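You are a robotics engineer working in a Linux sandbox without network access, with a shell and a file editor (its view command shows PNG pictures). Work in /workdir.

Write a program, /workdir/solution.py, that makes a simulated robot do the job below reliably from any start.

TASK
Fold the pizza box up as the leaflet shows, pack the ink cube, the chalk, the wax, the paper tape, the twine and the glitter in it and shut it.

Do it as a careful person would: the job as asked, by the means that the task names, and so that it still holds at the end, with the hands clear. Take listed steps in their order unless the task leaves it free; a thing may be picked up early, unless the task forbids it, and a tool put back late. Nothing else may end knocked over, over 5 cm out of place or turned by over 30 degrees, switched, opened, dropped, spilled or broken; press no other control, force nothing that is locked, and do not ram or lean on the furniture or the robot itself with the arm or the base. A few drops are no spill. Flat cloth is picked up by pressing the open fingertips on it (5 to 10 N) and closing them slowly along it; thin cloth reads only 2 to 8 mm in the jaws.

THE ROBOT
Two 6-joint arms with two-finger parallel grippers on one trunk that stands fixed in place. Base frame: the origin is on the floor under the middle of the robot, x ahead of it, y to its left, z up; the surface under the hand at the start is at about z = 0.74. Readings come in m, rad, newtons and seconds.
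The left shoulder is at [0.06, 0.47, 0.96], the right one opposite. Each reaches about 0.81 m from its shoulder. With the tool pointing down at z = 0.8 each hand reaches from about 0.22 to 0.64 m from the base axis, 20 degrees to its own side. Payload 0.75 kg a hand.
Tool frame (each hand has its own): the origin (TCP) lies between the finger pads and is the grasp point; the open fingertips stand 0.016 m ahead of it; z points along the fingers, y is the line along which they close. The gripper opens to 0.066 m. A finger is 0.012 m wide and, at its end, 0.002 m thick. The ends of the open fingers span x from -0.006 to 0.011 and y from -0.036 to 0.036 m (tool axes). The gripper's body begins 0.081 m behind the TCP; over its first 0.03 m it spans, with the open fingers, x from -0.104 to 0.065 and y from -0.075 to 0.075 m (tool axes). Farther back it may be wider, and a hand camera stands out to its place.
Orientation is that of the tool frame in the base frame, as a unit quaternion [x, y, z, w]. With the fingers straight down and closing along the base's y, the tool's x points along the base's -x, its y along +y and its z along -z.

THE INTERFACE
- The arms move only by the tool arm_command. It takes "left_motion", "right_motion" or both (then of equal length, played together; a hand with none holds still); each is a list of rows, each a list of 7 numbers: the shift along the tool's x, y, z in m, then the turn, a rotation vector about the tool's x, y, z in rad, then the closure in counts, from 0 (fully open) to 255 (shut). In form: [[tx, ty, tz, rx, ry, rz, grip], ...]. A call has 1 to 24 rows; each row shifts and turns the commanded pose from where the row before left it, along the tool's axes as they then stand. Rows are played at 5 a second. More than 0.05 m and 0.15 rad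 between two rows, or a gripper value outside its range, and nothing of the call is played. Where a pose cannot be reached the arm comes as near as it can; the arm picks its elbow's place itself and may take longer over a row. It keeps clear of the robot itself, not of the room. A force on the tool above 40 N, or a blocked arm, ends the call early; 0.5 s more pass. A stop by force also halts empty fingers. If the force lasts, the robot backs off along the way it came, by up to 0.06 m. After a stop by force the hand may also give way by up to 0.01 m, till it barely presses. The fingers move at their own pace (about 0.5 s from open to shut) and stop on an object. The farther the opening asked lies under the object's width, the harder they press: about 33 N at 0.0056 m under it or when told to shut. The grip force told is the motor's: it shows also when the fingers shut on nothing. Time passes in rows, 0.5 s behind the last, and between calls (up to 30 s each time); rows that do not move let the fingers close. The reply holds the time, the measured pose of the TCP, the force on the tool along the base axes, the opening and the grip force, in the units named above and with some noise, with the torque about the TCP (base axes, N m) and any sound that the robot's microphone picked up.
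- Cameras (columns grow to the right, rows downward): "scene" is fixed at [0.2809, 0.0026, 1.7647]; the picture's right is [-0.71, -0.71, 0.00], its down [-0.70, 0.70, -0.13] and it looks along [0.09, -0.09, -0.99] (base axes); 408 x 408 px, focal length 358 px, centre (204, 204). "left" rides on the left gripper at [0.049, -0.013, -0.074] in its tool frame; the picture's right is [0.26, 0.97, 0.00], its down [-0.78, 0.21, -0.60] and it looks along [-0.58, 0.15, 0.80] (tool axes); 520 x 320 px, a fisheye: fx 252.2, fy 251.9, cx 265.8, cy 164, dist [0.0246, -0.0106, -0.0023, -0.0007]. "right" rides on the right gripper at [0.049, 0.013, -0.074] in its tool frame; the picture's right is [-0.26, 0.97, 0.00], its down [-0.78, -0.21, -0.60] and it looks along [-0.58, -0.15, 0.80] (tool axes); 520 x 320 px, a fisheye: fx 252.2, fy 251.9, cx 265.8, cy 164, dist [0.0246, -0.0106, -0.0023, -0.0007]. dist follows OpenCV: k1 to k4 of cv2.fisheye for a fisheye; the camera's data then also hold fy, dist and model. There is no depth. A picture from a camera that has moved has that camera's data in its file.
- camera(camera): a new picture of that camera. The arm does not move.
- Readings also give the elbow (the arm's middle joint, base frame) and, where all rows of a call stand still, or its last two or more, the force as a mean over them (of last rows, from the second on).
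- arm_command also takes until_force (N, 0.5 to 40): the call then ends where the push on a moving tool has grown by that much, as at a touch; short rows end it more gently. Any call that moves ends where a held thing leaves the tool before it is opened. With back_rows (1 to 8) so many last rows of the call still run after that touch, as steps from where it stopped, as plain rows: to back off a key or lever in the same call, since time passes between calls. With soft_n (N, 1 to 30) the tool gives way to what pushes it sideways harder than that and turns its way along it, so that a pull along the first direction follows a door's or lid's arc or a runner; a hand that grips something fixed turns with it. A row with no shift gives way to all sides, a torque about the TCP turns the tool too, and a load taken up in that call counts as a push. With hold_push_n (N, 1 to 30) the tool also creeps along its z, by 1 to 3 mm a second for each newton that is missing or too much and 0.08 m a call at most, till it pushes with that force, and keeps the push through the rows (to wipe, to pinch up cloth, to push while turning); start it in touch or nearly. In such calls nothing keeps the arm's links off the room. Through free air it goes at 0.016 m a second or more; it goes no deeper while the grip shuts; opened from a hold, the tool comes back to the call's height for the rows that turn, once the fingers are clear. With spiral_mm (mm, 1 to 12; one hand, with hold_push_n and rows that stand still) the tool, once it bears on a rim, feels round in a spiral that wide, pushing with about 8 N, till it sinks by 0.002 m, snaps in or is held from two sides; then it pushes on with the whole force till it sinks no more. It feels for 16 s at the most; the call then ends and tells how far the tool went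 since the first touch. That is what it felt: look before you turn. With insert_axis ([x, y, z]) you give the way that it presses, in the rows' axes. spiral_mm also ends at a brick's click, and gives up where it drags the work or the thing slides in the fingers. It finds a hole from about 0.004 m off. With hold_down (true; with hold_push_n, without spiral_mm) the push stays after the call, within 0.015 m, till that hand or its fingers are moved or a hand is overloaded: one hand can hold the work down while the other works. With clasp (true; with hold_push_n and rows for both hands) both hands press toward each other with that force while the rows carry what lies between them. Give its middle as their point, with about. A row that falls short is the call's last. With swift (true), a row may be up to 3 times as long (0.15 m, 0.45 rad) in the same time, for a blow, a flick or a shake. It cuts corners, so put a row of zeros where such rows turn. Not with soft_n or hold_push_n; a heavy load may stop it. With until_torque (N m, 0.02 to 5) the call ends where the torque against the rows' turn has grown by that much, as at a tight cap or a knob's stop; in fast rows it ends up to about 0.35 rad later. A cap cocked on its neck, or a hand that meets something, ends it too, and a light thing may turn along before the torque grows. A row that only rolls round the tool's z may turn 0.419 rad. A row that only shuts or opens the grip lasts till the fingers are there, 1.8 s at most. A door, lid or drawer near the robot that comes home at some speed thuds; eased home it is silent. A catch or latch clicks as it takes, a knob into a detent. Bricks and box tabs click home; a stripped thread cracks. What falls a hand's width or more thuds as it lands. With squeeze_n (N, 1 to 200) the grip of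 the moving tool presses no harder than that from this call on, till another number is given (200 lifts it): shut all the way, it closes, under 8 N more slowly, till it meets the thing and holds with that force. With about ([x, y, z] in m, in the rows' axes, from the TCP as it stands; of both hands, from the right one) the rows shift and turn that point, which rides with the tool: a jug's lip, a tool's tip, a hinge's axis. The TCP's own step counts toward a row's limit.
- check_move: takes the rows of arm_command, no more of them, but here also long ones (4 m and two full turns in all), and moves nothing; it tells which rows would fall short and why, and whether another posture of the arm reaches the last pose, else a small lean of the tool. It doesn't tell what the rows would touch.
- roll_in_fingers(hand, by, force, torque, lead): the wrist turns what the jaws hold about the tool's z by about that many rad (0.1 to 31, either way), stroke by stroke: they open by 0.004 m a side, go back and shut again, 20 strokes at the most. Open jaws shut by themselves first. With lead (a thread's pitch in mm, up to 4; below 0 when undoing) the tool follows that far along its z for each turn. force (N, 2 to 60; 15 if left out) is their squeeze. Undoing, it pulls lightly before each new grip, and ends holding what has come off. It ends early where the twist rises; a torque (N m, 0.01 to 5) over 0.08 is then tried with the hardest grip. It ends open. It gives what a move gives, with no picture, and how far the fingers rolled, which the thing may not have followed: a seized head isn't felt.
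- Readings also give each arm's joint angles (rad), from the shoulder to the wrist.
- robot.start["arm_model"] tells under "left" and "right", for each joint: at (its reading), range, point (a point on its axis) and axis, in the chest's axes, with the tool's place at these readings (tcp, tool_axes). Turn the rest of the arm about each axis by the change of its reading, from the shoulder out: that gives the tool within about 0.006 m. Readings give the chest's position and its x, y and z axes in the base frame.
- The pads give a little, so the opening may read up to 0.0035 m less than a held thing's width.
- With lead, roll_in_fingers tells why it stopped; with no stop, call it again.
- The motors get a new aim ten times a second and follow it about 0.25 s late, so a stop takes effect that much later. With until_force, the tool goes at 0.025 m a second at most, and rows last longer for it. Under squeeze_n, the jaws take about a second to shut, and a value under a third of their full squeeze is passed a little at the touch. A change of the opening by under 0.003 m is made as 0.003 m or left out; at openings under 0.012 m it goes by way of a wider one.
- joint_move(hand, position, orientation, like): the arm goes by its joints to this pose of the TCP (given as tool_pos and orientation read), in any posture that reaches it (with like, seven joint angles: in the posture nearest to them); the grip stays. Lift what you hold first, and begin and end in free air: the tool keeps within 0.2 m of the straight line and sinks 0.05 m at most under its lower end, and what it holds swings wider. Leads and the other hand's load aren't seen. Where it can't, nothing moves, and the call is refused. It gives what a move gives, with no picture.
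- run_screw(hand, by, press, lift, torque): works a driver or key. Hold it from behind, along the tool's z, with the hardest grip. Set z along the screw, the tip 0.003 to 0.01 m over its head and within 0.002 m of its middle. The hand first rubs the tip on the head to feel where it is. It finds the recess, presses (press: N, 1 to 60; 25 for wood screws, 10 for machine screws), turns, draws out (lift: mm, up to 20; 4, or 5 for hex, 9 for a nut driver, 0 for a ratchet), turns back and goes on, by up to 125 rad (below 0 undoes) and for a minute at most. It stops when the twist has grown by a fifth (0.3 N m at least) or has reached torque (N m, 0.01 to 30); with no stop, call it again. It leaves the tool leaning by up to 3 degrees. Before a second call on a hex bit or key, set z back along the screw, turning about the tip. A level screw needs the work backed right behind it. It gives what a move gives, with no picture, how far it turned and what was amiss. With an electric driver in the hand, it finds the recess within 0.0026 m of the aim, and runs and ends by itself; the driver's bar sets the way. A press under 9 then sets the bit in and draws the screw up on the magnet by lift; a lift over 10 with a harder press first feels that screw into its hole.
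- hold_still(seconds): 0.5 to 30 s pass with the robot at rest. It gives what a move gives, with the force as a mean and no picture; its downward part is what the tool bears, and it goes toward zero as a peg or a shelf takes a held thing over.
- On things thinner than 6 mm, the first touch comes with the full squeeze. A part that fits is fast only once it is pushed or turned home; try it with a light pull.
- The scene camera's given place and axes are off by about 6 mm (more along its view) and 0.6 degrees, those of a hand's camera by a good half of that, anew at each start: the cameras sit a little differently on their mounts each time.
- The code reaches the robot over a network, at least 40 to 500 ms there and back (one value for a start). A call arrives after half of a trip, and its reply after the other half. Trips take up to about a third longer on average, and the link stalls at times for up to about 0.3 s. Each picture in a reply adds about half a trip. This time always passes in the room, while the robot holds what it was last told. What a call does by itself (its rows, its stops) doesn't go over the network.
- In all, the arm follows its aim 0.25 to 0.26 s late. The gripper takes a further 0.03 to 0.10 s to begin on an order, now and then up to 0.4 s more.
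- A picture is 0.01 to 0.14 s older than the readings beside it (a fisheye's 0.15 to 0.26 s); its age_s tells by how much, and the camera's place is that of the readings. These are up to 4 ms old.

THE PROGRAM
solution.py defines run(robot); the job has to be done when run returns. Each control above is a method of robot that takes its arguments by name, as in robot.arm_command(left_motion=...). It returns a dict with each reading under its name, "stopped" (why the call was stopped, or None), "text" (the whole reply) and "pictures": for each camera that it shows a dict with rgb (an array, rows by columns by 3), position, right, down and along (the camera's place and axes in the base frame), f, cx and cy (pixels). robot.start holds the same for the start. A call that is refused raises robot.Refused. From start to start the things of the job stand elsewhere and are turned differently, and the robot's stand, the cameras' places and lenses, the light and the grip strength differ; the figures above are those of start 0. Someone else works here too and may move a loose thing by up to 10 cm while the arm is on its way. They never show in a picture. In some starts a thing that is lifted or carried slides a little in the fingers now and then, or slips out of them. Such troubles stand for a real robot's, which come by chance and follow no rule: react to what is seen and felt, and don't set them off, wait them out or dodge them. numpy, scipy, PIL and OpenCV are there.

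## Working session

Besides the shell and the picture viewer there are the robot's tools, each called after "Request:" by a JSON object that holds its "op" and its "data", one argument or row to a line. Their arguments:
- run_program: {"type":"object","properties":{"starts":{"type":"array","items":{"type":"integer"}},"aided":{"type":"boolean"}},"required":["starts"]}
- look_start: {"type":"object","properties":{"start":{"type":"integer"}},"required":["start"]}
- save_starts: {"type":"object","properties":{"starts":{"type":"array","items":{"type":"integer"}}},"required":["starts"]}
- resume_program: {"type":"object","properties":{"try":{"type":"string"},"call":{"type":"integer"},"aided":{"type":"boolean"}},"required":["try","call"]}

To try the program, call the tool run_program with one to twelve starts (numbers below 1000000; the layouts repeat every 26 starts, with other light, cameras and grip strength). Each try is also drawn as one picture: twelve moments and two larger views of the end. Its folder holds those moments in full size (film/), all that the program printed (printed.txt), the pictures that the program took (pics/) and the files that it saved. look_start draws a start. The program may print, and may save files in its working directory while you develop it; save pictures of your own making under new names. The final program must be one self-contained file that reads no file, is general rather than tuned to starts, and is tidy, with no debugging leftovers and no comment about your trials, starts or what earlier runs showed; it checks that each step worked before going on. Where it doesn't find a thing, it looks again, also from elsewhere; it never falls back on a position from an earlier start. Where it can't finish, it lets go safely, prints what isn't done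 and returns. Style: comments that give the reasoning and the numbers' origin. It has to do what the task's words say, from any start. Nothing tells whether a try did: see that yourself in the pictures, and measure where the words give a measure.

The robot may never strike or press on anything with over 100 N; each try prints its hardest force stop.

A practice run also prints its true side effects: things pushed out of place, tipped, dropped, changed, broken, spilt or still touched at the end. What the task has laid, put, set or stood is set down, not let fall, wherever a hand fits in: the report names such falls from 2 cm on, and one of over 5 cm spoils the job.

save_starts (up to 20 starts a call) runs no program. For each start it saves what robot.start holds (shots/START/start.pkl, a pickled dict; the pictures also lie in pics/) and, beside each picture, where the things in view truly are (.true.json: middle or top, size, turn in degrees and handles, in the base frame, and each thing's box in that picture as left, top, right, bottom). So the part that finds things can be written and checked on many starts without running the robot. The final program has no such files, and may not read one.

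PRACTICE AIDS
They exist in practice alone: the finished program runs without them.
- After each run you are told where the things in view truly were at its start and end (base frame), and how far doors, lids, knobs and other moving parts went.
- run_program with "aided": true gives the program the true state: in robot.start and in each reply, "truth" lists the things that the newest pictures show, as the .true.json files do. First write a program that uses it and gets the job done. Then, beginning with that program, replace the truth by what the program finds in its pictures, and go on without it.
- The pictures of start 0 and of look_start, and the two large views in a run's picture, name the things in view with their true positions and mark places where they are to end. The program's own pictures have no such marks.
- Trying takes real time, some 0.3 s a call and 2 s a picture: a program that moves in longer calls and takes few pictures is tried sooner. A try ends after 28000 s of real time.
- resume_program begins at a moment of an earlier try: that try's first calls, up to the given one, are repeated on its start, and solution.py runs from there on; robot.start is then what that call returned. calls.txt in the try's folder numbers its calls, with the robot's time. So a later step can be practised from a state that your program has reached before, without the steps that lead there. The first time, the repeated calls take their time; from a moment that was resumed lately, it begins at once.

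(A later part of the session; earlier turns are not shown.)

```bash
cd /workdir; ls; wc -l src/*.py src_old/*.py; cat mk.sh; cat src/00*.py src/10_geom.py src/20_arm.py
```

```text
__pycache__
an1.py
an2.py
an3.py
an4.py
an5.py
an6.py
an7.py
boxm.py
cam0.py
dry.py
ex
fits.pkl
kin.py
last.sh
lay.py
lib0.py
mk.sh
mont.py
old
pics
runs
shots
solution.py
src
src_old
start0
t1.py
t2.py
t3.py
t4.py
t5.py
t6.py
t7.py
t8.py
t9.py
t_ik.py
t_lay.py
t_plan.py
v
    78 src/10_geom.py
   151 src/20_arm.py
   127 src/25_hull.py
   185 src/30_box.py
   140 src/40_vision.py
   149 src/42_top.py
   146 src/45_estimate.py
    90 src/50_hands.py
   310 src/60_strokes.py
   341 src/70_job.py
   140 src/dbg.py
    73 src_old/10_geom.py
   150 src_old/20_arm.py
   110 src_old/25_hull.py
   148 src_old/30_box.py
   285 src_old/40_vision.py
    78 src_old/50_hands.py
   233 src_old/60_strokes.py
   140 src_old/70_job.py
   331 src_old/80_fold.py
   140 src_old/dbg.py
  3545 total
#!/bin/bash
# usage: mk.sh experiment.py  -> solution.py
cd /workdir; cat src/[0-9]*.py src/dbg.py "$@" > solution.py; python3 -m py_compile solution.py
from collections import namedtuple
from contextlib import suppress
from functools import lru_cache
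from itertools import product

import cv2
import numpy as np
from scipy.spatial.transform import Rotation

MM = 0.001
UP = np.array([0.0, 0.0, 1.0])
TABLE_Z = 0.74                       # from the robot's description


class Failed(Exception):
    """A step could not be done."""


class Slipped(Failed):
    """What the fingers held has left them."""


# ---------------------------------------------------------------- geometry

def turn(v):
    """Rotation matrix of a rotation vector."""
    angle = np.sqrt(v[0] * v[0] + v[1] * v[1] + v[2] * v[2])
    return turns(np.asarray(v) / angle, angle) if angle > 1e-12 else np.eye(3)


def turns(axis, angles):
    """Rotation matrices about one unit axis."""
    k = np.array([[0, -axis[2], axis[1]], [axis[2], 0, -axis[0]], [-axis[1], axis[0], 0]])
    angles = np.asarray(angles)[..., None, None]
    return np.eye(3) + np.sin(angles) * k + (1 - np.cos(angles)) * (k @ k)


def turn_of(R):
    return Rotation.from_matrix(R).as_rotvec()


def about(axis, degrees):
    return turns(axis, np.radians(degrees))


def unit(v):
    return np.asarray(v, float) / np.linalg.norm(v)


def wrap(angle, period=360.0):
    return (angle + period / 2) % period - period / 2


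def bearing(v):
    """Compass direction of a vector: degrees from the base's x toward its y."""
    return np.degrees(np.arctan2(v[1], v[0]))


def toward(degrees):
    return np.array([np.cos(np.radians(degrees)), np.sin(np.radians(degrees)), 0.0])


def attitude(heading, lean, back):
    """Tool axes for fingers that lean `lean` degrees from straight down, tips toward the compass direction
    `heading`. Stood upright again, the tool's back (-x, the side away from the camera) would face `back`."""
    return about(toward(heading - 90), lean) @ about(UP, back) @ np.diag([-1.0, 1.0, -1.0])


def line_of(a, b, step):
    """Points from a to b, at most a step apart."""
    return np.linspace(a, b, int(np.linalg.norm(np.subtract(b, a)) / step) + 2)


def block(low, high, step):
    """Points on the faces of an axis-aligned block."""
    ticks = [np.linspace(a, b, int(np.ceil((b - a) / step)) + 1) for a, b in zip(low, high)]
    points = np.stack(np.meshgrid(*ticks), -1).reshape(-1, 3)
    return points[((points == low) | (points == high)).any(1)]


# ---------------------------------------------------------------- arms

TIP = np.array([3.5, 0.0, 16.0]) * MM    # middle of the fingertips' edge in the tool frame
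OPEN = 0.066
JOINTS = [0, 1, 3, 4, 5, 6]              # the third of the seven readings is a joint that does not exist
# The servo stops short of its aim by its friction and hangs below it by the arm's weight. Both were fitted to steps
# in free air: rad, and rad for each N m of weight, with three masses (kg) at the elbow, the wrist and the gripper.
MASSES = np.array([0.6, 0.8, 1.0])
FRICTION = np.array([2.4, 2.5, 4.0, 3.4, 4.0, 3.3]) * 1e-3
FRICTION_BY_WEIGHT = np.array([0.0, 1.2, 0.8, 0.0, 0.0, 0.0]) * 1e-3
SAG_BY_WEIGHT = np.array([0.0, 2.1, 1.65, 0.0, 0.0, 0.0]) * 1e-3
STIFFNESS = np.array([80.0, 160.0, 120.0, 35.0, 40.0, 20.0])   # N m/rad, from pushes on the table

# Where the middle of the fingertips is to be, the tool's axes, the opening, and the force (N) to push with there.
Aim = namedtuple("Aim", "p R width push", defaults=[None])


class Chain:
    """Kinematics of one arm, from the model that the robot gives: a turret, two links and a ball wrist."""

    def __init__(self, model, chest, chest_axes):
        frame = np.array(chest_axes).T
        self.low, self.high = np.array(model["range"])[JOINTS].T
        self.points = np.array(model["point"])[JOINTS] @ frame.T + chest
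        self.axes = np.array([frame @ unit(a) for a in np.array(model["axis"])[JOINTS]])
        self.tcp = frame @ model["tcp"] + chest
        self.tool = frame @ Rotation.from_matrix(np.array(model["tool_axes"]).T).as_matrix()
        self.tcp, self.tool, self.points, self.axes = self.links(-np.array(model["at"])[JOINTS], np.zeros(3))
        self.shoulder, elbow, wrist = self.points[[1, 2, 4]]
        self.wrist_in_tool = self.tool.T @ (wrist - self.tcp) - TIP
        self.down = -np.sign(self.axes[0, 2]) * self.axes[0]
        self.ahead = np.cross(self.down, self.axes[1])
        # The two links as complex numbers in the arm's plane: real part outward, imaginary part downward.
        plane = self.ahead + 1j * self.down
        self.upper, self.fore = (elbow - self.shoulder) @ plane, (wrist - elbow) @ plane
        self.span = abs(self.upper) + abs(self.fore) - 0.008       # the robot will not stretch the arm fully

    def links(self, q, point=TIP):
        """For joint angles (..., 6): a point of the tool, the tool's axes, and each joint's point and axis."""
        R, t, points, axes = np.broadcast_to(np.eye(3), q.shape[:-1] + (3, 3)), 0.0, [], []
        for i in range(6):
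            points.append(R @ self.points[i] + t)
            axes.append(R @ self.axes[i])
            R = R @ turns(self.axes[i], q[..., i])
            t = points[i] - R @ self.points[i]
        tool = R @ self.tool
        return R @ self.tcp + t + tool @ point, tool, np.stack(points, -2), np.stack(axes, -2)

    def jacobian(self, q, point=TIP):
        p, _, points, axes = self.links(q, point)
        return np.cross(axes, p - points).T

    def weight(self, q):
        """The torque of the arm's own weight on each joint."""
        p, R, points, axes = self.links(q)
        masses = np.array([points[2], points[4], p - 0.14 * R[:, 2]])
        carried = np.arange(6) < np.array([[2], [4], [6]])
        return -9.8 * MASSES @ (np.cross(axes, masses[:, None] - points)[..., 2] * carried)

    def solve(self, p, R):
        """Joint angles, elbow up and wrist bent down, for poses of the fingertips; and the room (m; 1 rad counts as
        0.1 m) that is left to the arm's reach, its joint limits and the straight wrist."""
        wrist = p + R @ self.wrist_in_tool - self.shoulder
        ahead, aside = wrist @ self.ahead, wrist @ np.cross(self.axes[0], self.ahead)
        target = np.hypot(ahead, aside) + 1j * (wrist @ self.down)
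        a, b = abs(self.upper), abs(self.fore)
        bend = np.arccos(np.clip((abs(target) ** 2 - a * a - b * b) / (2 * a * b), -1, 1))
        q1, q3 = np.arctan2(aside, ahead), bend - np.angle(self.fore / self.upper)
        q2 = np.angle(target / (self.upper + self.fore * np.exp(1j * q3)))
        arm = turns(self.axes[0], q1) @ turns(self.axes[1], q2 + q3)
        basis = np.array([np.cross(self.axes[4], self.axes[3]), self.axes[4], self.axes[3]])
        M = basis @ np.swapaxes(arm, -1, -2) @ R @ self.tool.T @ basis.T
        q = np.stack([q1, q2, q3, np.arctan2(M[..., 1, 2], M[..., 0, 2]), np.arccos(np.clip(M[..., 2, 2], -1, 1)),
                      np.arctan2(M[..., 2, 1], -M[..., 2, 0]) * np.sign(self.axes[5] @ self.axes[3])], -1)
        limits = np.minimum(np.minimum(q - self.low, self.high - q).min(-1) - 0.12, q[..., 4] - 0.2)
        return q, np.minimum(self.span - abs(target), 0.1 * limits)


class Arm:
    """One arm. Poses are those of the fingertips, as they truly lie."""

    def __init__(self, name, start):
        self.name = name
        self.side, self.mark = (1, "+") if name == "left" else (-1, "-")
        self.chain = Chain(start["arm_model"][name], start["chest position"], start["chest axes"])
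        self.offset = np.zeros(6)              # true joint angles minus their readings
        self.width = OPEN
        self.read(start)
        self.restart(self.q)

    def restart(self, q):
        self.wanted = q.copy()                 # the readings that the last aim asks for
        self.way = np.zeros(6)                 # which way each joint last moved
        self.command = self.drive(None)        # joint angles of the pose that the robot was last told
        self.in_step = False                   # whether those are known exactly

    def drive(self, push):
        """The command that holds the wanted angles against weight and friction and pushes with a force."""
        weight = self.chain.weight(self.wanted)
        command = self.wanted - SAG_BY_WEIGHT * weight + self.way * (FRICTION + FRICTION_BY_WEIGHT * np.abs(weight))
        return command if push is None else command + self.chain.jacobian(self.wanted).T @ push / STIFFNESS

    def read(self, reply):
        q = np.array(reply[self.name + "_joint angles"])[JOINTS]
        # The joint readings are rounded to 1 mrad; the position reading is finer.
        at, J = self.chain.links(q, np.zeros(3))[0], self.chain.jacobian(q, np.zeros(3))
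        self.q = q + J.T @ np.linalg.solve(J @ J.T + 0.02 * np.eye(3), reply[self.name + "_tool_pos"] - at)
        self.opening = reply[self.name + "_opening"]
        self.force = np.array(reply[self.name + "_wrist_force"])

    @property
    def now(self):
        return Aim(*self.chain.links(self.q + self.offset)[:2], self.opening)

    @property
    def goal(self):
        return Aim(*self.chain.links(self.wanted + self.offset)[:2], self.width)

    def solve(self, aims):
        """Joint angles for a list of aims and the least room that they leave."""
        q, room = self.chain.solve(np.array([a.p for a in aims]), np.array([a.R for a in aims]))
        flips = len(q) > 1 and np.abs(np.diff(q, axis=0)).max() > 3.0       # a joint would pass its stop
        return q, -1.0 if flips else room.min()

    def commands(self, aims):
        """Joint commands and openings that make the soft joints follow the aims and push as they ask."""
        if aims[0].p is None:                  # stay, and only change the push
            return [(self.drive(aim.push), aim.width) for aim in aims]
        postures, room = self.solve(aims)
        if room < -0.007:
            raise Failed(f"the {self.name} hand cannot reach {np.round(aims[-1].p, 3)}")
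        there, out = self.wanted, []
        for q, aim in zip(postures, aims):
            self.wanted, self.width = q - self.offset, aim.width
            moves = np.abs(self.wanted - there) > 0.001
            self.way = np.where(moves, np.sign(self.wanted - there), self.way)
            there = np.where(moves, self.wanted, there)
            out.append((self.drive(aim.push), aim.width))
        return out

    def step(self, command):
        """The shift and turn, in the tool's axes, from the last command to this one."""
        p, R, _, _ = self.chain.links(np.array([self.command, command]), np.zeros(3))
        return R[0].T @ (p[1] - p[0]), turn_of(R[0].T @ R[1])

    def row(self, command, width):
        shift, rotation = self.step(command)
        self.command = command
        return [*map(float, shift), *map(float, rotation), int(round(255 * np.clip(1 - width / OPEN, 0, 1)))]cat: 'src/00*.py': No such file or directory
```

```bash
cd /workdir; cat src/25_hull.py src/30_box.py
```

```text
# ---------------------------------------------------------------- room

# The gripper's outline (mm; h is the height behind the fingertips), felt out with check_move at the base plate.
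FINGER_H = np.array([0.0, 16, 36, 56, 66, 90]) * MM
FINGER_THICK = np.array([2.0, 8.5, 16.5, 24, 25.5, 28.5]) * MM
FINGER_FRONT = np.array([5.2, 8.5, 11.5, 17.5, 24.5, 28.5]) * MM
FINGER_BACK = np.array([5.2, 10.5, 18, 25.5, 29, 30]) * MM
# Rail, motor and wrist, hand camera, and the block on the tool's back: lowest and highest corner (x, y, h).
BODY = np.array([[(-32, -75, 92), (32, 75, 130)], [(-36, -36, 100), (36, 36, 250)],
                 [(25, -28, 88), (62, 28, 135)], [(-119, -26, 110), (-30, 26, 175)]]) * MM
BODY_POINTS = np.vstack([block(low, high, 0.035) for low, high in BODY])
FOREARM = 0.04
# The base plate overhangs the table; the robot refuses to come nearer to it than this.
PLATE_X, PLATE_Z = 0.176, 0.837
PLATE_EDGE = np.array([(PLATE_X, y, PLATE_Z) for y in np.arange(-0.5, 0.5, 0.008)])
FLIP = np.array([1, 1, -1])


@lru_cache(maxsize=200)
def finger_points(width, height=FINGER_H[-1], count=10):
    """Points on the fingers' edges up to this height behind their tips (tool axes, from the middle of the tips)."""
    h = np.linspace(0, height, count)
    xs = (np.interp(h, FINGER_H, FINGER_FRONT), -np.interp(h, FINGER_H, FINGER_BACK))
    ys = (width / 2 + 0 * h, width / 2 + np.interp(h, FINGER_H, FINGER_THICK))
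    return np.vstack([np.c_[x, side * y, -h] for x, y, side in product(xs, ys, (1, -1))])


def hand_points(aim):
    return aim.p + np.vstack([finger_points(aim.width), BODY_POINTS * FLIP]) @ aim.R.T


def arm_points(arm, aims):
    """Points on the hand and the forearm at these aims."""
    joints = arm.chain.links(arm.solve(aims)[0])[2]
    ring = np.vstack([np.eye(3), -np.eye(3)]) * FOREARM
    forearm = [j[4] + (j[2] - j[4]) * s + ring for j in joints for s in np.linspace(0, 0.6, 6)]
    return np.vstack([hand_points(aim) for aim in aims] + forearm)


def hand_gap(aim, points):
    """About how far the nearest of the points stays from the hand; below 0 inside it."""
    local = (points - aim.p) @ aim.R * FLIP
    x, y, h = local.T
    local = local[(np.abs(x + 0.03) < 0.125) & (np.abs(y) < 0.11) & (np.abs(h - 0.125) < 0.16)].T
    if not local.size:
        return 0.035
    x, y, h = local[0], np.abs(local[1]) - aim.width / 2, local[2]
    finger = np.max([x - np.interp(h, FINGER_H, FINGER_FRONT), -x - np.interp(h, FINGER_H, FINGER_BACK),
                     -y, y - np.interp(h, FINGER_H, FINGER_THICK), -h, h - FINGER_H[-1]], 0)
    body = np.maximum(BODY[:, 0, :, None] - local, local - BODY[:, 1, :, None]).max(1)
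    return min(finger.min(), body.min(), 0.035)


NO_ROOM = 3.0


def tight(share):
    """The cost of having only this share of the room that is wanted."""
    return np.maximum(0.0, 1 - share) ** 2 + 2 * (share < 0)


def crowding(arm, aims, obstacles, limit=np.inf):
    """How tight it gets for an arm along the aims: 0 with all the room it wants, NO_ROOM or more where it would touch
    or not reach. The reckoning ends early once the limit is passed."""
    postures, room = arm.solve(aims)
    if room < 0:
        return np.inf
    own = np.array([hand_points(aim) for aim in aims])
    cost = tight(room / 0.015) + tight((own[:, -len(BODY_POINTS):, 2].min() - TABLE_Z) / 0.02)
    for obstacle in obstacles:
        if cost < limit:
            cost += obstacle.cost(aims, own)
    if cost < limit:
        joints = arm.chain.links(postures)[2]
        cost += sum(obstacle.forearm_cost(joints[:, 4], joints[:, 2]) for obstacle in obstacles)
    if cost < limit and (own[..., ::2] - [PLATE_X, PLATE_Z]).max(-1).min() < 0.05:
        # The robot keeps clear of itself by its readings, which put the hand a centimetre or so from where it is.
        read = [Aim(p, R, aim.width) for p, R, aim in zip(*arm.chain.links(postures - arm.offset)[:2], aims)]
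        cost += tight(min(min(hand_gap(aim, PLATE_EDGE), np.max(hand_points(aim)[:, ::2] - [PLATE_X, PLATE_Z], 1).min())
                          for aim in read) / 0.008)
    return cost


class Obstacle:
    """Points that a hand and its forearm are to stay clear of: by `wanted` if they can, and by `least` at any rate."""

    def __init__(self, points, wanted, least=0.0):
        self.points, self.wanted, self.least = points, wanted, least
        self.low, self.high = points.min(0, initial=np.inf) - wanted, points.max(0, initial=-np.inf) + wanted
        self.tall = points[points[:, 2] > TABLE_Z + 0.06][::3]

    def price(self, gap):
        return tight((gap - self.least) / (self.wanted - self.least))

    def cost(self, aims, own):
        """For a hand at these aims, where it has the points `own`."""
        near = ((own.max(1) > self.low) & (own.min(1) < self.high)).all(1)
        return self.price(min((hand_gap(aim, self.points) for aim, look in zip(aims, near) if look), default=np.inf))

    def forearm_cost(self, wrists, elbows):
        to, bone = self.tall[:, None] - wrists, elbows - wrists
        along = np.clip((to * bone).sum(-1) / (bone * bone).sum(-1), 0, 1)
        return self.price(np.linalg.norm(to - along[..., None] * bone, axis=-1).min(initial=np.inf) - FOREARM)


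def arm_obstacle(arm, aims):
    return Obstacle(arm_points(arm, aims), 0.028, 0.005)


def roomiest(arm, options, obstacles, limit=NO_ROOM):
    """The total cost and the aims of the best of some pairs (price, aims); no aims if none stays under the limit."""
    return (cheapest(options, lambda aims, left: crowding(arm, aims, obstacles, left), 1, limit) + [(np.inf, None)])[0]


def cheapest(options, cost, count=1, limit=NO_ROOM):
    """The best few (total, option) of pairs (price, option), where cost(option, limit) >= 0 adds to the price."""
    best = []
    for price, option in sorted(options, key=lambda pair: pair[0]):
        if price >= limit:
            break
        total = price + cost(option, limit - price)
        if total < limit:
            best = sorted(best + [(total, option)], key=lambda pair: pair[0])[:count]
            limit = best[-1][0] if len(best) == count else limit
    return best


# ---------------------------------------------------------------- the box

# The blank in its own frame (mm): origin in the middle of the floor panel, x toward the lid, y to the left.
# Measured from pictures of the flat blank. "+" is the left part of a pair, "-" the right one.
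CARD = 3 * MM
HALF_X, HALF_Y, WALL = 69.0, 86.5, 39.0


def _both(half):
    return half + _mirror(half)


def _mirror(outline):
    return [(x, -y) for x, y in outline[::-1]]


def _panels():
    """Name: (parent, a point of the crease, its axis, outline)."""
    panels = {"floor": (None, None, None, _both([(-69, 86.5), (69, 86.5)])),
              "front": ("floor", (-69, 0), (0, 1), _both([(-108, 86), (-69, 86)])),
              "top": ("front", (-108, 0), (0, 1), _both([(-115, 84), (-108, 84)])),
              "inner": ("top", (-115, 0), (0, 1),
                        _both([(-152, 31), (-155, 33), (-155, 63), (-152, 65), (-152, 81), (-115, 84)])),
              "back": ("floor", (69, 0), (0, -1), _both([(69, 86), (108, 86)])),
              "lid": ("back", (108, 0), (0, -1), _both([(108, 82.5), (237, 82.5)])),
              "flap": ("lid", (237, 0), (0, -1), _both([(237, 76), (268, 66)]))}
    for sign, mark, shape in ((1, "+", list), (-1, "-", _mirror)):
        panels["side" + mark] = ("floor", (0, sign * 86.5), (sign, 0),
                                 shape([(-65.5, 86.5), (65.5, 86.5), (65.5, 125.5), (-65.5, 125.5)]))
        panels["front ear" + mark] = ("side" + mark, (-65.5, 0), (0, 1),
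                                      shape([(-65.5, 90), (-65.5, 124), (-94, 124), (-116, 114), (-116, 90)]))
        panels["back ear" + mark] = ("side" + mark, (65.5, 0), (0, -1),
                                     shape([(65.5, 90), (112.5, 90), (112.5, 114), (93, 124), (65.5, 124)]))
        panels["wing" + mark] = ("lid", (0, sign * 82.5), (sign, 0),
                                 shape([(115, 82.5), (230, 82.5), (218, 113.5), (150, 113.5), (131, 102), (120, 92)]))
    return panels


PANELS = _panels()
NAMES = list(PANELS)
CREASES = NAMES[1:]


def panel_frames(angles):
    """Where each panel lies in the box frame (z = 0 in the middle of the floor's card) at these crease angles."""
    frames = {"floor": (np.eye(3), np.zeros(3))}
    for name in CREASES:
        parent, point, axis, _ = PANELS[name]
        r = turn(np.radians(angles[name]) * np.array([*axis, 0.0]))
        c = np.array([*point, 0.0]) * MM
        R, t = frames[parent]
        frames[name] = (R @ r, t + R @ (c - r @ c))
    return frames


def _along_outline(name, step, phase):
    """Points on a panel's outline and the outline's direction there."""
    corners = np.array([(*c, 0.0) for c in PANELS[name][3]])
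    points, ways = [], []
    for a, b in zip(corners, np.roll(corners, -1, 0)):
        count = max(1, int(np.linalg.norm(b - a) / step))
        for s in (np.arange(count) + phase) / count:
            points.append((a + (b - a) * s) * MM)
            ways.append(unit(b - a))
    return np.array(points), np.array(ways)


def _over_face(name):
    """Points all over a panel."""
    corners = np.float32(PANELS[name][3])
    grid = product(*(np.arange(a, b, 10) for a, b in zip(corners.min(0), corners.max(0))))
    inside = [(x * MM, y * MM, 0) for x, y in grid if depth_in(name, (x, y)) > 4]
    return np.vstack([_along_outline(name, 5, 0.0)[0], np.reshape(inside, (-1, 3))])


def depth_in(name, point):
    """How far (mm) a point of the flat blank lies inside a panel."""
    return cv2.pointPolygonTest(np.float32(PANELS[name][3]), (float(point[0]), float(point[1])), True)


def _planes(name):
    """Eight planes (outward normal, offset, pink) that bound a panel's card. Faces and creases are pink, cuts are not."""
    corners = cv2.convexHull(np.float32(PANELS[name][3]))[:, 0]
    planes = [(0, 0, 1, CARD / 2, True), (0, 0, -1, CARD / 2, True)]
    for a, b in zip(corners, np.roll(corners, -1, 0)):
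        out = unit([b[1] - a[1], a[0] - b[0]])
        planes.append((*out, 0, out @ a * MM, any(depth_in(other, (a + b) / 2 + out) > 0 for other in NAMES)))
    return planes + planes[:1] * (8 - len(planes))


def carried_by(name):
    """A panel and all that hang on it."""
    return [name] + [part for child in CREASES if PANELS[child][0] == name for part in carried_by(child)]


FACES = {name: _over_face(name) for name in NAMES}
RINGS = {name: _along_outline(name, 10, 0.0)[0] for name in NAMES}
PLANES = np.array([_planes(name) for name in NAMES], float)
# Points on the rims of both faces of every panel, the rim's direction there, and the panel's number.
RIM_POINTS, RIM_WAYS, RIM_PANEL = map(np.array, zip(*[
    (point + [0, 0, z], way, i) for i, name in enumerate(NAMES)
    for point, way in zip(*_along_outline(name, 4, 0.5)) for z in (CARD / 2, -CARD / 2)]))


class Box:
    """The box as it is believed to lie: pose of its floor and crease angles in degrees."""

    def __init__(self, origin, axes, angles):
        self.origin, self.axes, self.angles = origin, axes, angles
        frames = panel_frames(angles)
        self.turns = np.array([axes @ frames[name][0] for name in NAMES])
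        self.shifts = np.array([axes @ frames[name][1] + origin for name in NAMES])

    def place(self, points, panels):
        """Points of the flat blank, each on its panel, in the base frame."""
        return np.einsum("nij,nj->ni", self.turns[panels], points) + self.shifts[panels]

    def on(self, name, points):
        i = NAMES.index(name)
        return np.asarray(points) @ self.turns[i].T + self.shifts[i]

    def bent(self, changes):
        return Box(self.origin, self.axes, {**self.angles, **changes})

    def slid(self, move):
        """The box shifted by move[:2] and turned about its origin by move[2] degrees."""
        return Box(self.origin + [*move[:2], 0], about(UP, move[2]) @ self.axes, self.angles)

    def carry(self, aims, to):
        """Aims that were made for this pose of the box, for another."""
        R = to.axes @ self.axes.T
        return [aim._replace(p=to.origin + R @ (aim.p - self.origin), R=R @ aim.R) for aim in aims]

    def shows_pink(self, eye, rays):
        """Whether the first thing that each ray from the eye meets of the box is pink."""
        normals = np.einsum("pij,pkj->pki", self.turns, PLANES[..., :3])
        inside = PLANES[..., 3] - np.einsum("pki,pi->pk", normals, eye - self.shifts)
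        rates = np.float32(normals.transpose(1, 0, 2)) @ np.float32(rays.T) + np.float32(1e-12)
        lengths = np.float32(inside.T[..., None]) / rates
        entries = np.where(rates < 0, lengths, 0)
        near = entries.max(0)
        near[near >= np.where(rates > 0, lengths, np.inf).min(0)] = np.inf
        panel, ray = near.argmin(0), np.arange(len(rays))
        return np.isfinite(near[panel, ray]) & (PLANES[panel, entries[:, panel, ray].argmax(0), 4] > 0)

    def standing(self, names=NAMES):
        """Points on these panels that stand off the table."""
        points = np.vstack([self.on(name, FACES[name]) for name in names])
        return points[points[:, 2] > TABLE_Z + 2 * CARD]

    def at(self, x, y, z):
        """A point given in mm in the box frame, z counted from the table."""
        return self.origin + self.axes @ np.array([x * MM, y * MM, z * MM - CARD / 2])

    def local(self, p):
        return ((np.asarray(p) - self.origin) @ self.axes + [0, 0, CARD / 2]) / MM

    @property
    def yaw(self):
        return np.degrees(np.arctan2(self.axes[1, 0], self.axes[0, 0]))


class Crease:
    """A crease's own axes: along it, out over its flap as that lay flat, and up from the panel it hangs on."""

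    def __init__(self, box, name):
        parent, point, axis, _ = PANELS[name]
        frame = box.turns[NAMES.index(parent)]
        self.origin = box.on(parent, np.array([*point, 0]) * MM)
        self.axis, self.along, self.up = frame @ [*axis, 0], frame @ np.abs([*axis, 0]), frame[:, 2]
        self.out = np.cross(self.up, self.axis)

    def way(self, degrees):
        return np.cos(np.radians(degrees)) * self.out + np.sin(np.radians(degrees)) * self.up

    def face(self, station, radius, degrees):
        """A point on the flap's outer face (mm along the crease and away from it) at this angle."""
        return self.origin + (station * self.along + radius * self.way(degrees)) * MM + self.way(degrees - 90) * CARD / 2

    def angle(self, point):
        """The flap's angle when its outer face passes through the point."""
        u, v = (point - self.origin) @ self.out, (point - self.origin) @ self.up
        return wrap(np.degrees(np.arctan2(v, u) + np.arcsin(min(1, CARD / 2 / np.hypot(u, v)))) - 90) + 90
```

```bash
cd /workdir; cat src/40_vision.py src/42_top.py
```

```text
# ---------------------------------------------------------------- pictures

class View:
    """A camera's lens, place and axes (columns: right, down, along)."""

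    def __init__(self, picture, position=None, axes=None):
        self.picture = picture
        self.position = np.array(picture["position"]) if position is None else position
        self.axes = np.array([picture[k] for k in ("right", "down", "along")]).T if axes is None else axes

    def project(self, points):
        c, d = self.picture, (points - self.position) @ self.axes
        x, y, z = d[..., 0], d[..., 1], d[..., 2]
        if c.get("model") != "fisheye":
            return np.stack([c["cx"] + c["f"] * x / z, c["cy"] + c["f"] * y / z], -1)
        r = np.hypot(x, y) + 1e-12
        t = np.arctan2(r, z)
        t2, k = np.minimum(t * t, 2.5), c["dist"]
        scale = t * (1 + t2 * (k[0] + t2 * (k[1] + t2 * (k[2] + t2 * k[3])))) / r
        return np.stack([c["cx"] + c["f"] * scale * x, c["cy"] + c["fy"] * scale * y], -1)

    def moved(self, x):
        """The view shifted by x[:3] and turned about itself by x[3:] (base axes)."""
        return View(self.picture, self.position + x[:3], turn(x[3:]) @ self.axes)


def sample(image, uv):
    """The image between its pixels; 0 outside it."""
    uv = uv.astype(np.float32)
    if uv.ndim == 2:
        return sample(image, uv[:, None])[:, 0]
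    return cv2.remap(image, uv[..., 0], uv[..., 1], cv2.INTER_LINEAR)


def disc(radius):
    return cv2.getStructuringElement(cv2.MORPH_ELLIPSE, (2 * radius + 1, 2 * radius + 1))


class Colours:
    """What the finders need of a picture. The table, which is most of what is light in it, sets what counts as grey."""

    def __init__(self, picture):
        rgb = cv2.GaussianBlur(picture["rgb"].astype(np.float32), (0, 0), 0.7) + 4
        self.light = rgb.mean(-1)
        white = np.percentile(self.light, 90)
        cast = rgb / rgb[..., 1:2]
        plain = (self.light > 0.5 * white) & (cast[..., 0] * cast[..., 2] < 1.25)
        self.rgb = rgb / (np.median(cast[plain], 0) if plain.any() else 1)
        red, green, blue = self.rgb.transpose(2, 0, 1)
        # Pink card has more red and blue than green; table and wood do not. The ratio holds in light and shade, the
        # difference keeps a blurred edge in its place.
        self.pink = np.log(red * blue / green ** 2)
        self.chroma = red + blue - 2 * green
        self.warm = np.log(red / blue)
        # The robot is dark and has no colour; the flutes in a cut edge are so too, but narrower.
        robot = np.uint8((self.light < 0.4 * white) & (np.ptp(self.rgb, axis=-1) < 22))
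        robot = cv2.morphologyEx(robot, cv2.MORPH_OPEN, disc(3))
        self.free = np.float32(1 - cv2.dilate(robot, disc(3), borderValue=1))


Edges = namedtuple("Edges", "points panels uv normal")


def expected_edges(view, box, colours, names=NAMES):
    """Rim points of these panels at which pink gives way to something else for two pixels or more, and which the robot
    does not hide: point of the blank, panel, pixel, and the normal that leads away from the pink."""
    pick = np.flatnonzero(np.isin(RIM_PANEL, [NAMES.index(name) for name in names]))
    places = box.place(RIM_POINTS[pick], RIM_PANEL[pick])
    seen = sample(colours.free, view.project(places)) > 0.9
    pick, places = pick[seen], places[seen]
    ways = box.place(RIM_POINTS[pick] + RIM_WAYS[pick] * MM, RIM_PANEL[pick]) - places
    rays = places - view.position
    across = np.cross(rays, ways)
    across *= np.linalg.norm(rays, axis=1)[:, None] / np.linalg.norm(across, axis=1)[:, None] / view.picture["f"]
    across[box.shows_pink(view.position, rays + 0.3 * across)] *= -1
    for pixels in (-0.3, 0.3, -2, 2):
        keep = box.shows_pink(view.position, rays + pixels * across) == (pixels < 0)
        pick, rays, ways, across = pick[keep], rays[keep], ways[keep], across[keep]
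    uv, ahead, aside = (view.project(view.position + rays + step) for step in (0, ways, across))
    normal = (ahead - uv)[:, ::-1] * [1, -1]
    normal *= (np.sign((normal * (aside - uv)).sum(1)) / np.linalg.norm(normal, axis=1))[:, None]
    return Edges(RIM_POINTS[pick], RIM_PANEL[pick], uv, normal)


def best_peak(score, slope, steps):
    """Per row, the step of the best-scored peak of the slope, refined by a parabola; and whether there is one."""
    score = score.copy()
    score[:, 1:-1] *= (slope[:, 1:-1] >= slope[:, :-2]) & (slope[:, 1:-1] >= slope[:, 2:])
    score[:, [0, -1]] = 0
    rows, j = np.arange(len(score)), np.clip(score.argmax(1), 1, len(steps) - 2)
    a, b, c = slope[rows, j - 1], slope[rows, j], slope[rows, j + 1]
    return steps[j] + 0.5 * np.clip(0.5 * (a - c) / (a - 2 * b + c - 1e-6), -1, 1), score[rows, j] > 0


def card_edges(colours, edges, reach):
    """How far along each normal, within so many pixels, pink gives way to something that is not the robot."""
    if not len(edges.uv):
        return np.zeros(0), np.zeros(0, bool)
    steps = np.arange(-reach - 2.5, reach + 2.51, 0.5)
    line = edges.uv[:, None] + steps[None, :, None] * edges.normal[:, None]
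    chroma, pink, free = (sample(m, line) for m in (colours.chroma, colours.pink, colours.free))
    slope = chroma[:, 3:-7] - chroma[:, 7:-3]
    beyond = np.minimum(pink[:, 8:-2], pink[:, 10:])
    good = (pink[:, :-10] > 0.22) & (beyond < 0.55 * pink[:, :-10]) & (slope > 6) & (free[:, 5:-5] > 0.9)
    return best_peak(good * slope / (1 + (steps[5:-5] / reach) ** 2), slope, steps[5:-5])


def _finger_rim():
    """Points and directions on the outline of the open fingers' last 2 cm as their camera sees it (tool frame)."""
    a, b = np.array([8.7, 33, 16]), np.array([-1.7, 33, 16])
    points, ways = [], []
    for p, q, count in ((a + [2.35, 13.9, -20], a, 8), (a, b, 6), (b, b + [-6.95, 1.83, -20], 8)):
        for s in np.linspace(0.18, 0.82, count):
            points += [(p + (q - p) * s) * MM * [1, side, 1] for side in (1, -1)]
            ways += [unit(q - p) * [side, 1, side] for side in (1, -1)]
    return np.array(points), np.array(ways)


FINGER_POINTS, FINGER_WAYS = _finger_rim()


def finger_edges(colours, view, reach):
    """Where the dark fingers end in a view that is given in the tool frame: pixel, normal, found."""
    uv = view.project(FINGER_POINTS)
    way = view.project(FINGER_POINTS + FINGER_WAYS * MM) - uv
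    normal = np.c_[-way[:, 1], way[:, 0]] / np.linalg.norm(way, axis=1)[:, None]
    steps = np.arange(-reach - 2, reach + 2.01, 0.5)
    light = sample(colours.light, uv[:, None] + steps[None, :, None] * normal[:, None])
    slope = light[:, 6:-2] - light[:, 2:-6]
    shift, found = best_peak(slope * (slope > 15) * (light[:, :-8] < 80), slope, steps[4:-4])
    return uv + shift[:, None] * normal, normal, found


def mount(side):
    """Place and axes of a hand's camera in the tool frame, as the robot's description gives them."""
    along = unit([-0.5765, side * 0.1523, 0.8028])
    down = unit(np.cross(along, [side * 0.2554, 0.9668, 0.0]))
    return np.array([48.5, -side * 12.8, -74.0]) * MM, np.array([np.cross(down, along), down, along]).T


# ---------------------------------------------------------------- the table from above

BOARD = np.array([0.24, 0.085, 0.008])   # the two boards that the things lie on, as measured in pictures


class Chart:
    """A picture redrawn as the map of a level plane: columns along x, rows along y, one every `step` metres."""

    def __init__(self, view, z=TABLE_Z, low=(0.12, -0.62), high=(0.92, 0.62), step=0.003):
        self.view, self.z, self.low, self.step = view, z, np.array(low), step
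        x, y = (np.arange(a, b, step) for a, b in zip(low, high))
        self.points = np.stack(np.broadcast_arrays(x, y[:, None], z), -1)
        self.uv = view.project(self.points)

    def of(self, image):
        return sample(image, self.uv)

    def cells(self, points):
        """Where points at any height show on the map."""
        eye = self.view.position
        on_plane = eye + (points - eye) * (eye[2] - self.z) / (eye[2] - points[..., 2:])
        return (on_plane[..., :2] - self.low) / self.step

    def mask(self, outlines):
        mask = np.zeros(self.uv.shape[:2], np.uint8)
        for outline in outlines:
            cv2.fillPoly(mask, [np.int32(np.round(self.cells(outline) * 8))], 1, shift=3)
        return mask

    def match(self, evidence, outlines, pivot, turns_tried):
        """The move (x, y, degrees about the pivot) that best lays a shape on evidence between 1 (for it) and -1
        (against it), with nothing for it in a margin around; the score of that move, and that of none."""
        best, still = (-np.inf, None), 0.0
        for degrees in turns_tried:
            mask = self.mask([(outline - pivot) @ about(UP, degrees).T + pivot for outline in outlines])
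            wider = cv2.dilate(mask, disc(4))
            x, y, width, height = cv2.boundingRect(wider)
            kernel = np.float32(2.0 * mask - wider)[y:y + height, x:x + width] / wider.sum()
            scores = cv2.filter2D(evidence, -1, kernel, borderType=cv2.BORDER_CONSTANT)
            here = np.array([x + width // 2, y + height // 2])
            _, score, _, there = cv2.minMaxLoc(scores)
            best = max(best, (score, [*(there - here) * self.step, degrees]), key=lambda pair: pair[0])
            still = scores[here[1], here[0]] if degrees == 0 else still
        return np.array(best[1]), best[0], still


def box_outlines(box):
    return [box.on(name, RINGS[name]) for name in NAMES]


def find_box(view, colours, box, turns_tried):
    """The move that lays the box best on what is pink in the scene picture, its score, and that of no move."""
    chart = Chart(view)
    return chart.match(chart.of(np.clip((colours.pink - 0.17) / 0.1, -1, 1) * colours.free),
                       box_outlines(box), box.origin, turns_tried)


def rectangle(length, width):
    return np.array([(-1, -1, 0), (1, -1, 0), (1, 1, 0), (-1, 1, 0)]) * [length / 2, width / 2, 0]


def find_boards(view, colours):
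    """The corners of the two boards' tops. Wood is warmer than the table, and not pink."""
    chart, middle = Chart(view, TABLE_Z + BOARD[2]), np.array([0.45, 0, TABLE_Z + BOARD[2]])
    wood = np.where(colours.pink > 0.17, -1, np.clip((colours.warm - 0.13) / 0.06, -1, 1)) * colours.free
    evidence, boards = chart.of(np.float32(wood)), []
    evidence[chart.points[..., 0] > 0.72] = -1
    for _ in range(2):
        move, score, _ = chart.match(evidence, [middle + rectangle(*BOARD[:2])], middle, np.arange(-90, 90, 2))
        if score > 0.45:
            boards.append(middle + [*move[:2], 0] + rectangle(*BOARD[:2]) @ about(UP, move[2]).T)
            evidence[chart.mask(boards) > 0] = -1
    return boards


def find_leaflet(view, colours, known):
    """The ends of the leaflet's foot. It is as white as the table, but full of thin dark lines, most of them level."""
    chart = Chart(view)
    lines = cv2.morphologyEx(colours.light, cv2.MORPH_BLACKHAT, disc(2)) / colours.light
    unknown = (cv2.dilate(chart.mask(known), disc(3)) == 0) & (chart.points[..., 0] > 0.5)
    ink = unknown & (chart.of(lines * colours.free) > 0.06)
    parts = cv2.connectedComponents(cv2.dilate(np.uint8(ink), disc(6)))[1]
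    sheet = unknown & (parts == np.bincount(parts[ink], minlength=1).argmax())
    strokes, drawings = chart.points[sheet & ink], chart.points[sheet & (chart.of(colours.pink * colours.free) > 0.25)]
    if len(strokes) < 500 or len(drawings) < 100:
        return None
    skew = max(range(-30, 31), key=lambda a: (np.bincount(np.int32(strokes @ toward(a) / 0.004)) ** 2).sum())
    back, along = toward(skew), toward(skew + 90)
    foot = np.percentile(drawings @ back, 0.3) - 0.022       # the lowest drawing shows this far beyond the foot
    return [foot * back + end * along + TABLE_Z * UP for end in np.percentile(strokes @ along, [0, 100])]


# Length, width (0 for a round thing) and height in mm; the colour of the top as log(red / green) and
# log(blue / green), and how far in from the rim it reaches (mm). All as measured in pictures.
Thing = namedtuple("Thing", "name length width height tint band")
THINGS = [Thing("ink cube", 32, 32, 19, (-0.19, 0.44), 3), Thing("chalk", 36, 24, 18, (0.0, -0.62), 3),
          Thing("wax", 36, 24, 18, (1.0, 0.08), 3), Thing("paper tape", 35, 0, 18, (-0.57, -0.31), 3),
          Thing("twine", 34, 0, 19, (0.08, -0.14), 10), Thing("glitter", 34, 0, 19, (0.18, -0.71), 3)]
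WOOD, PINK = np.array([0.09, -0.15]), np.array([0.3, 0.08])
Sighting = namedtuple("Sighting", "score foot yaw")      # foot: the middle of the thing's underside


def top_rim(thing):
    """Points around a thing's top and the outward normals there, from its middle and with its length along x."""
    if not thing.width:
        normals = np.array([toward(a) for a in range(0, 360, 15)])
        return normals * thing.length / 2 * MM, normals
    normals = np.repeat([toward(a) for a in range(0, 360, 90)], 6, 0)
    points = normals + np.cross(UP, normals) * np.tile(np.linspace(-0.8, 0.8, 6), 4)[:, None]
    return points * [thing.length / 2 * MM, thing.width / 2 * MM, 0], normals


def find_thing(view, colours, thing, near, radius):
    """The best sighting of a thing that stands as high as `near` and within `radius` of it. It scores by the share of
    the rim that has the thing's colour inside and an edge on it; only the edge tells the twine from its board."""
    tint, own = np.log(colours.rgb[..., ::2] / colours.rgb[..., 1:2]), np.array(thing.tint)
    pixel = np.linalg.norm(near - view.position) / view.picture["f"]
    # Shade deepens a colour; blur thins it with the label's white or the board's wood, the more so from afar.
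    weakest = np.interp(pixel, [1 * MM, 2.5 * MM], [0.6, 0.35])
    shades = [own * s + WOOD * (1 - s) * w for s in np.geomspace(weakest, 1.5, 10) for w in ((0, 0.7) if s < 1 else (0,))]
    off = np.min([np.abs(tint - shade).max(-1) / (0.03 + 0.1 * np.linalg.norm(shade)) for shade in shades], 0)
    alike = np.float32(np.clip(2 - off, 0, 1) * (np.abs(tint - PINK).max(-1) > 0.08))
    logs, top = np.float32(np.log(colours.rgb)), thing.height * MM * UP

    def scores(feet, yaw, gap):
        points, normals = (part @ about(UP, yaw).T for part in top_rim(thing))
        rims = feet[:, None] + points
        inside = np.minimum(*(sample(alike, view.project(rims + top - normals * mm * MM)) for mm in (2.5, thing.band)))
        upper, lower = (np.abs(sample(logs, view.project(rim + gap * normals))
                               - sample(logs, view.project(rim - gap * normals))).max(-1) for rim in (rims + top, rims))
        edge = np.maximum(upper, lower * (((view.position - rims) * normals).sum(-1) > 0))
        return (inside * edge / (edge + 0.05)).mean(1)

    def best(feet, yaws, gap):
        table = np.array([scores(feet, yaw, max(gap, pixel)) for yaw in yaws])
        i, j = np.unravel_index(table.argmax(), table.shape)
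        return Sighting(table[i, j], feet[j], yaws[i])

    chart = Chart(view, near[2] + top[2], near[:2] - radius, near[:2] + radius)
    yaws = np.arange(0, 180, 15) if thing.width else [0]
    patch = cv2.blur(chart.of(alike), (11, 11)) - 0.7 * cv2.blur(chart.of(alike), (21, 21))
    likely = np.argsort(-patch, axis=None)[:6000 // len(yaws)]
    found = best(chart.points.reshape(-1, 3)[likely] - top, yaws, 2 * MM)
    for step in (1.5, 0.5):
        around = np.array([(x, y, 0) for x, y in product(range(-2, 3), repeat=2)]) * step * MM
        found = best(found.foot + around, found.yaw + 3 * step * np.arange(-2, 3) if thing.width else [0], 1.2 * MM)
    return found
```

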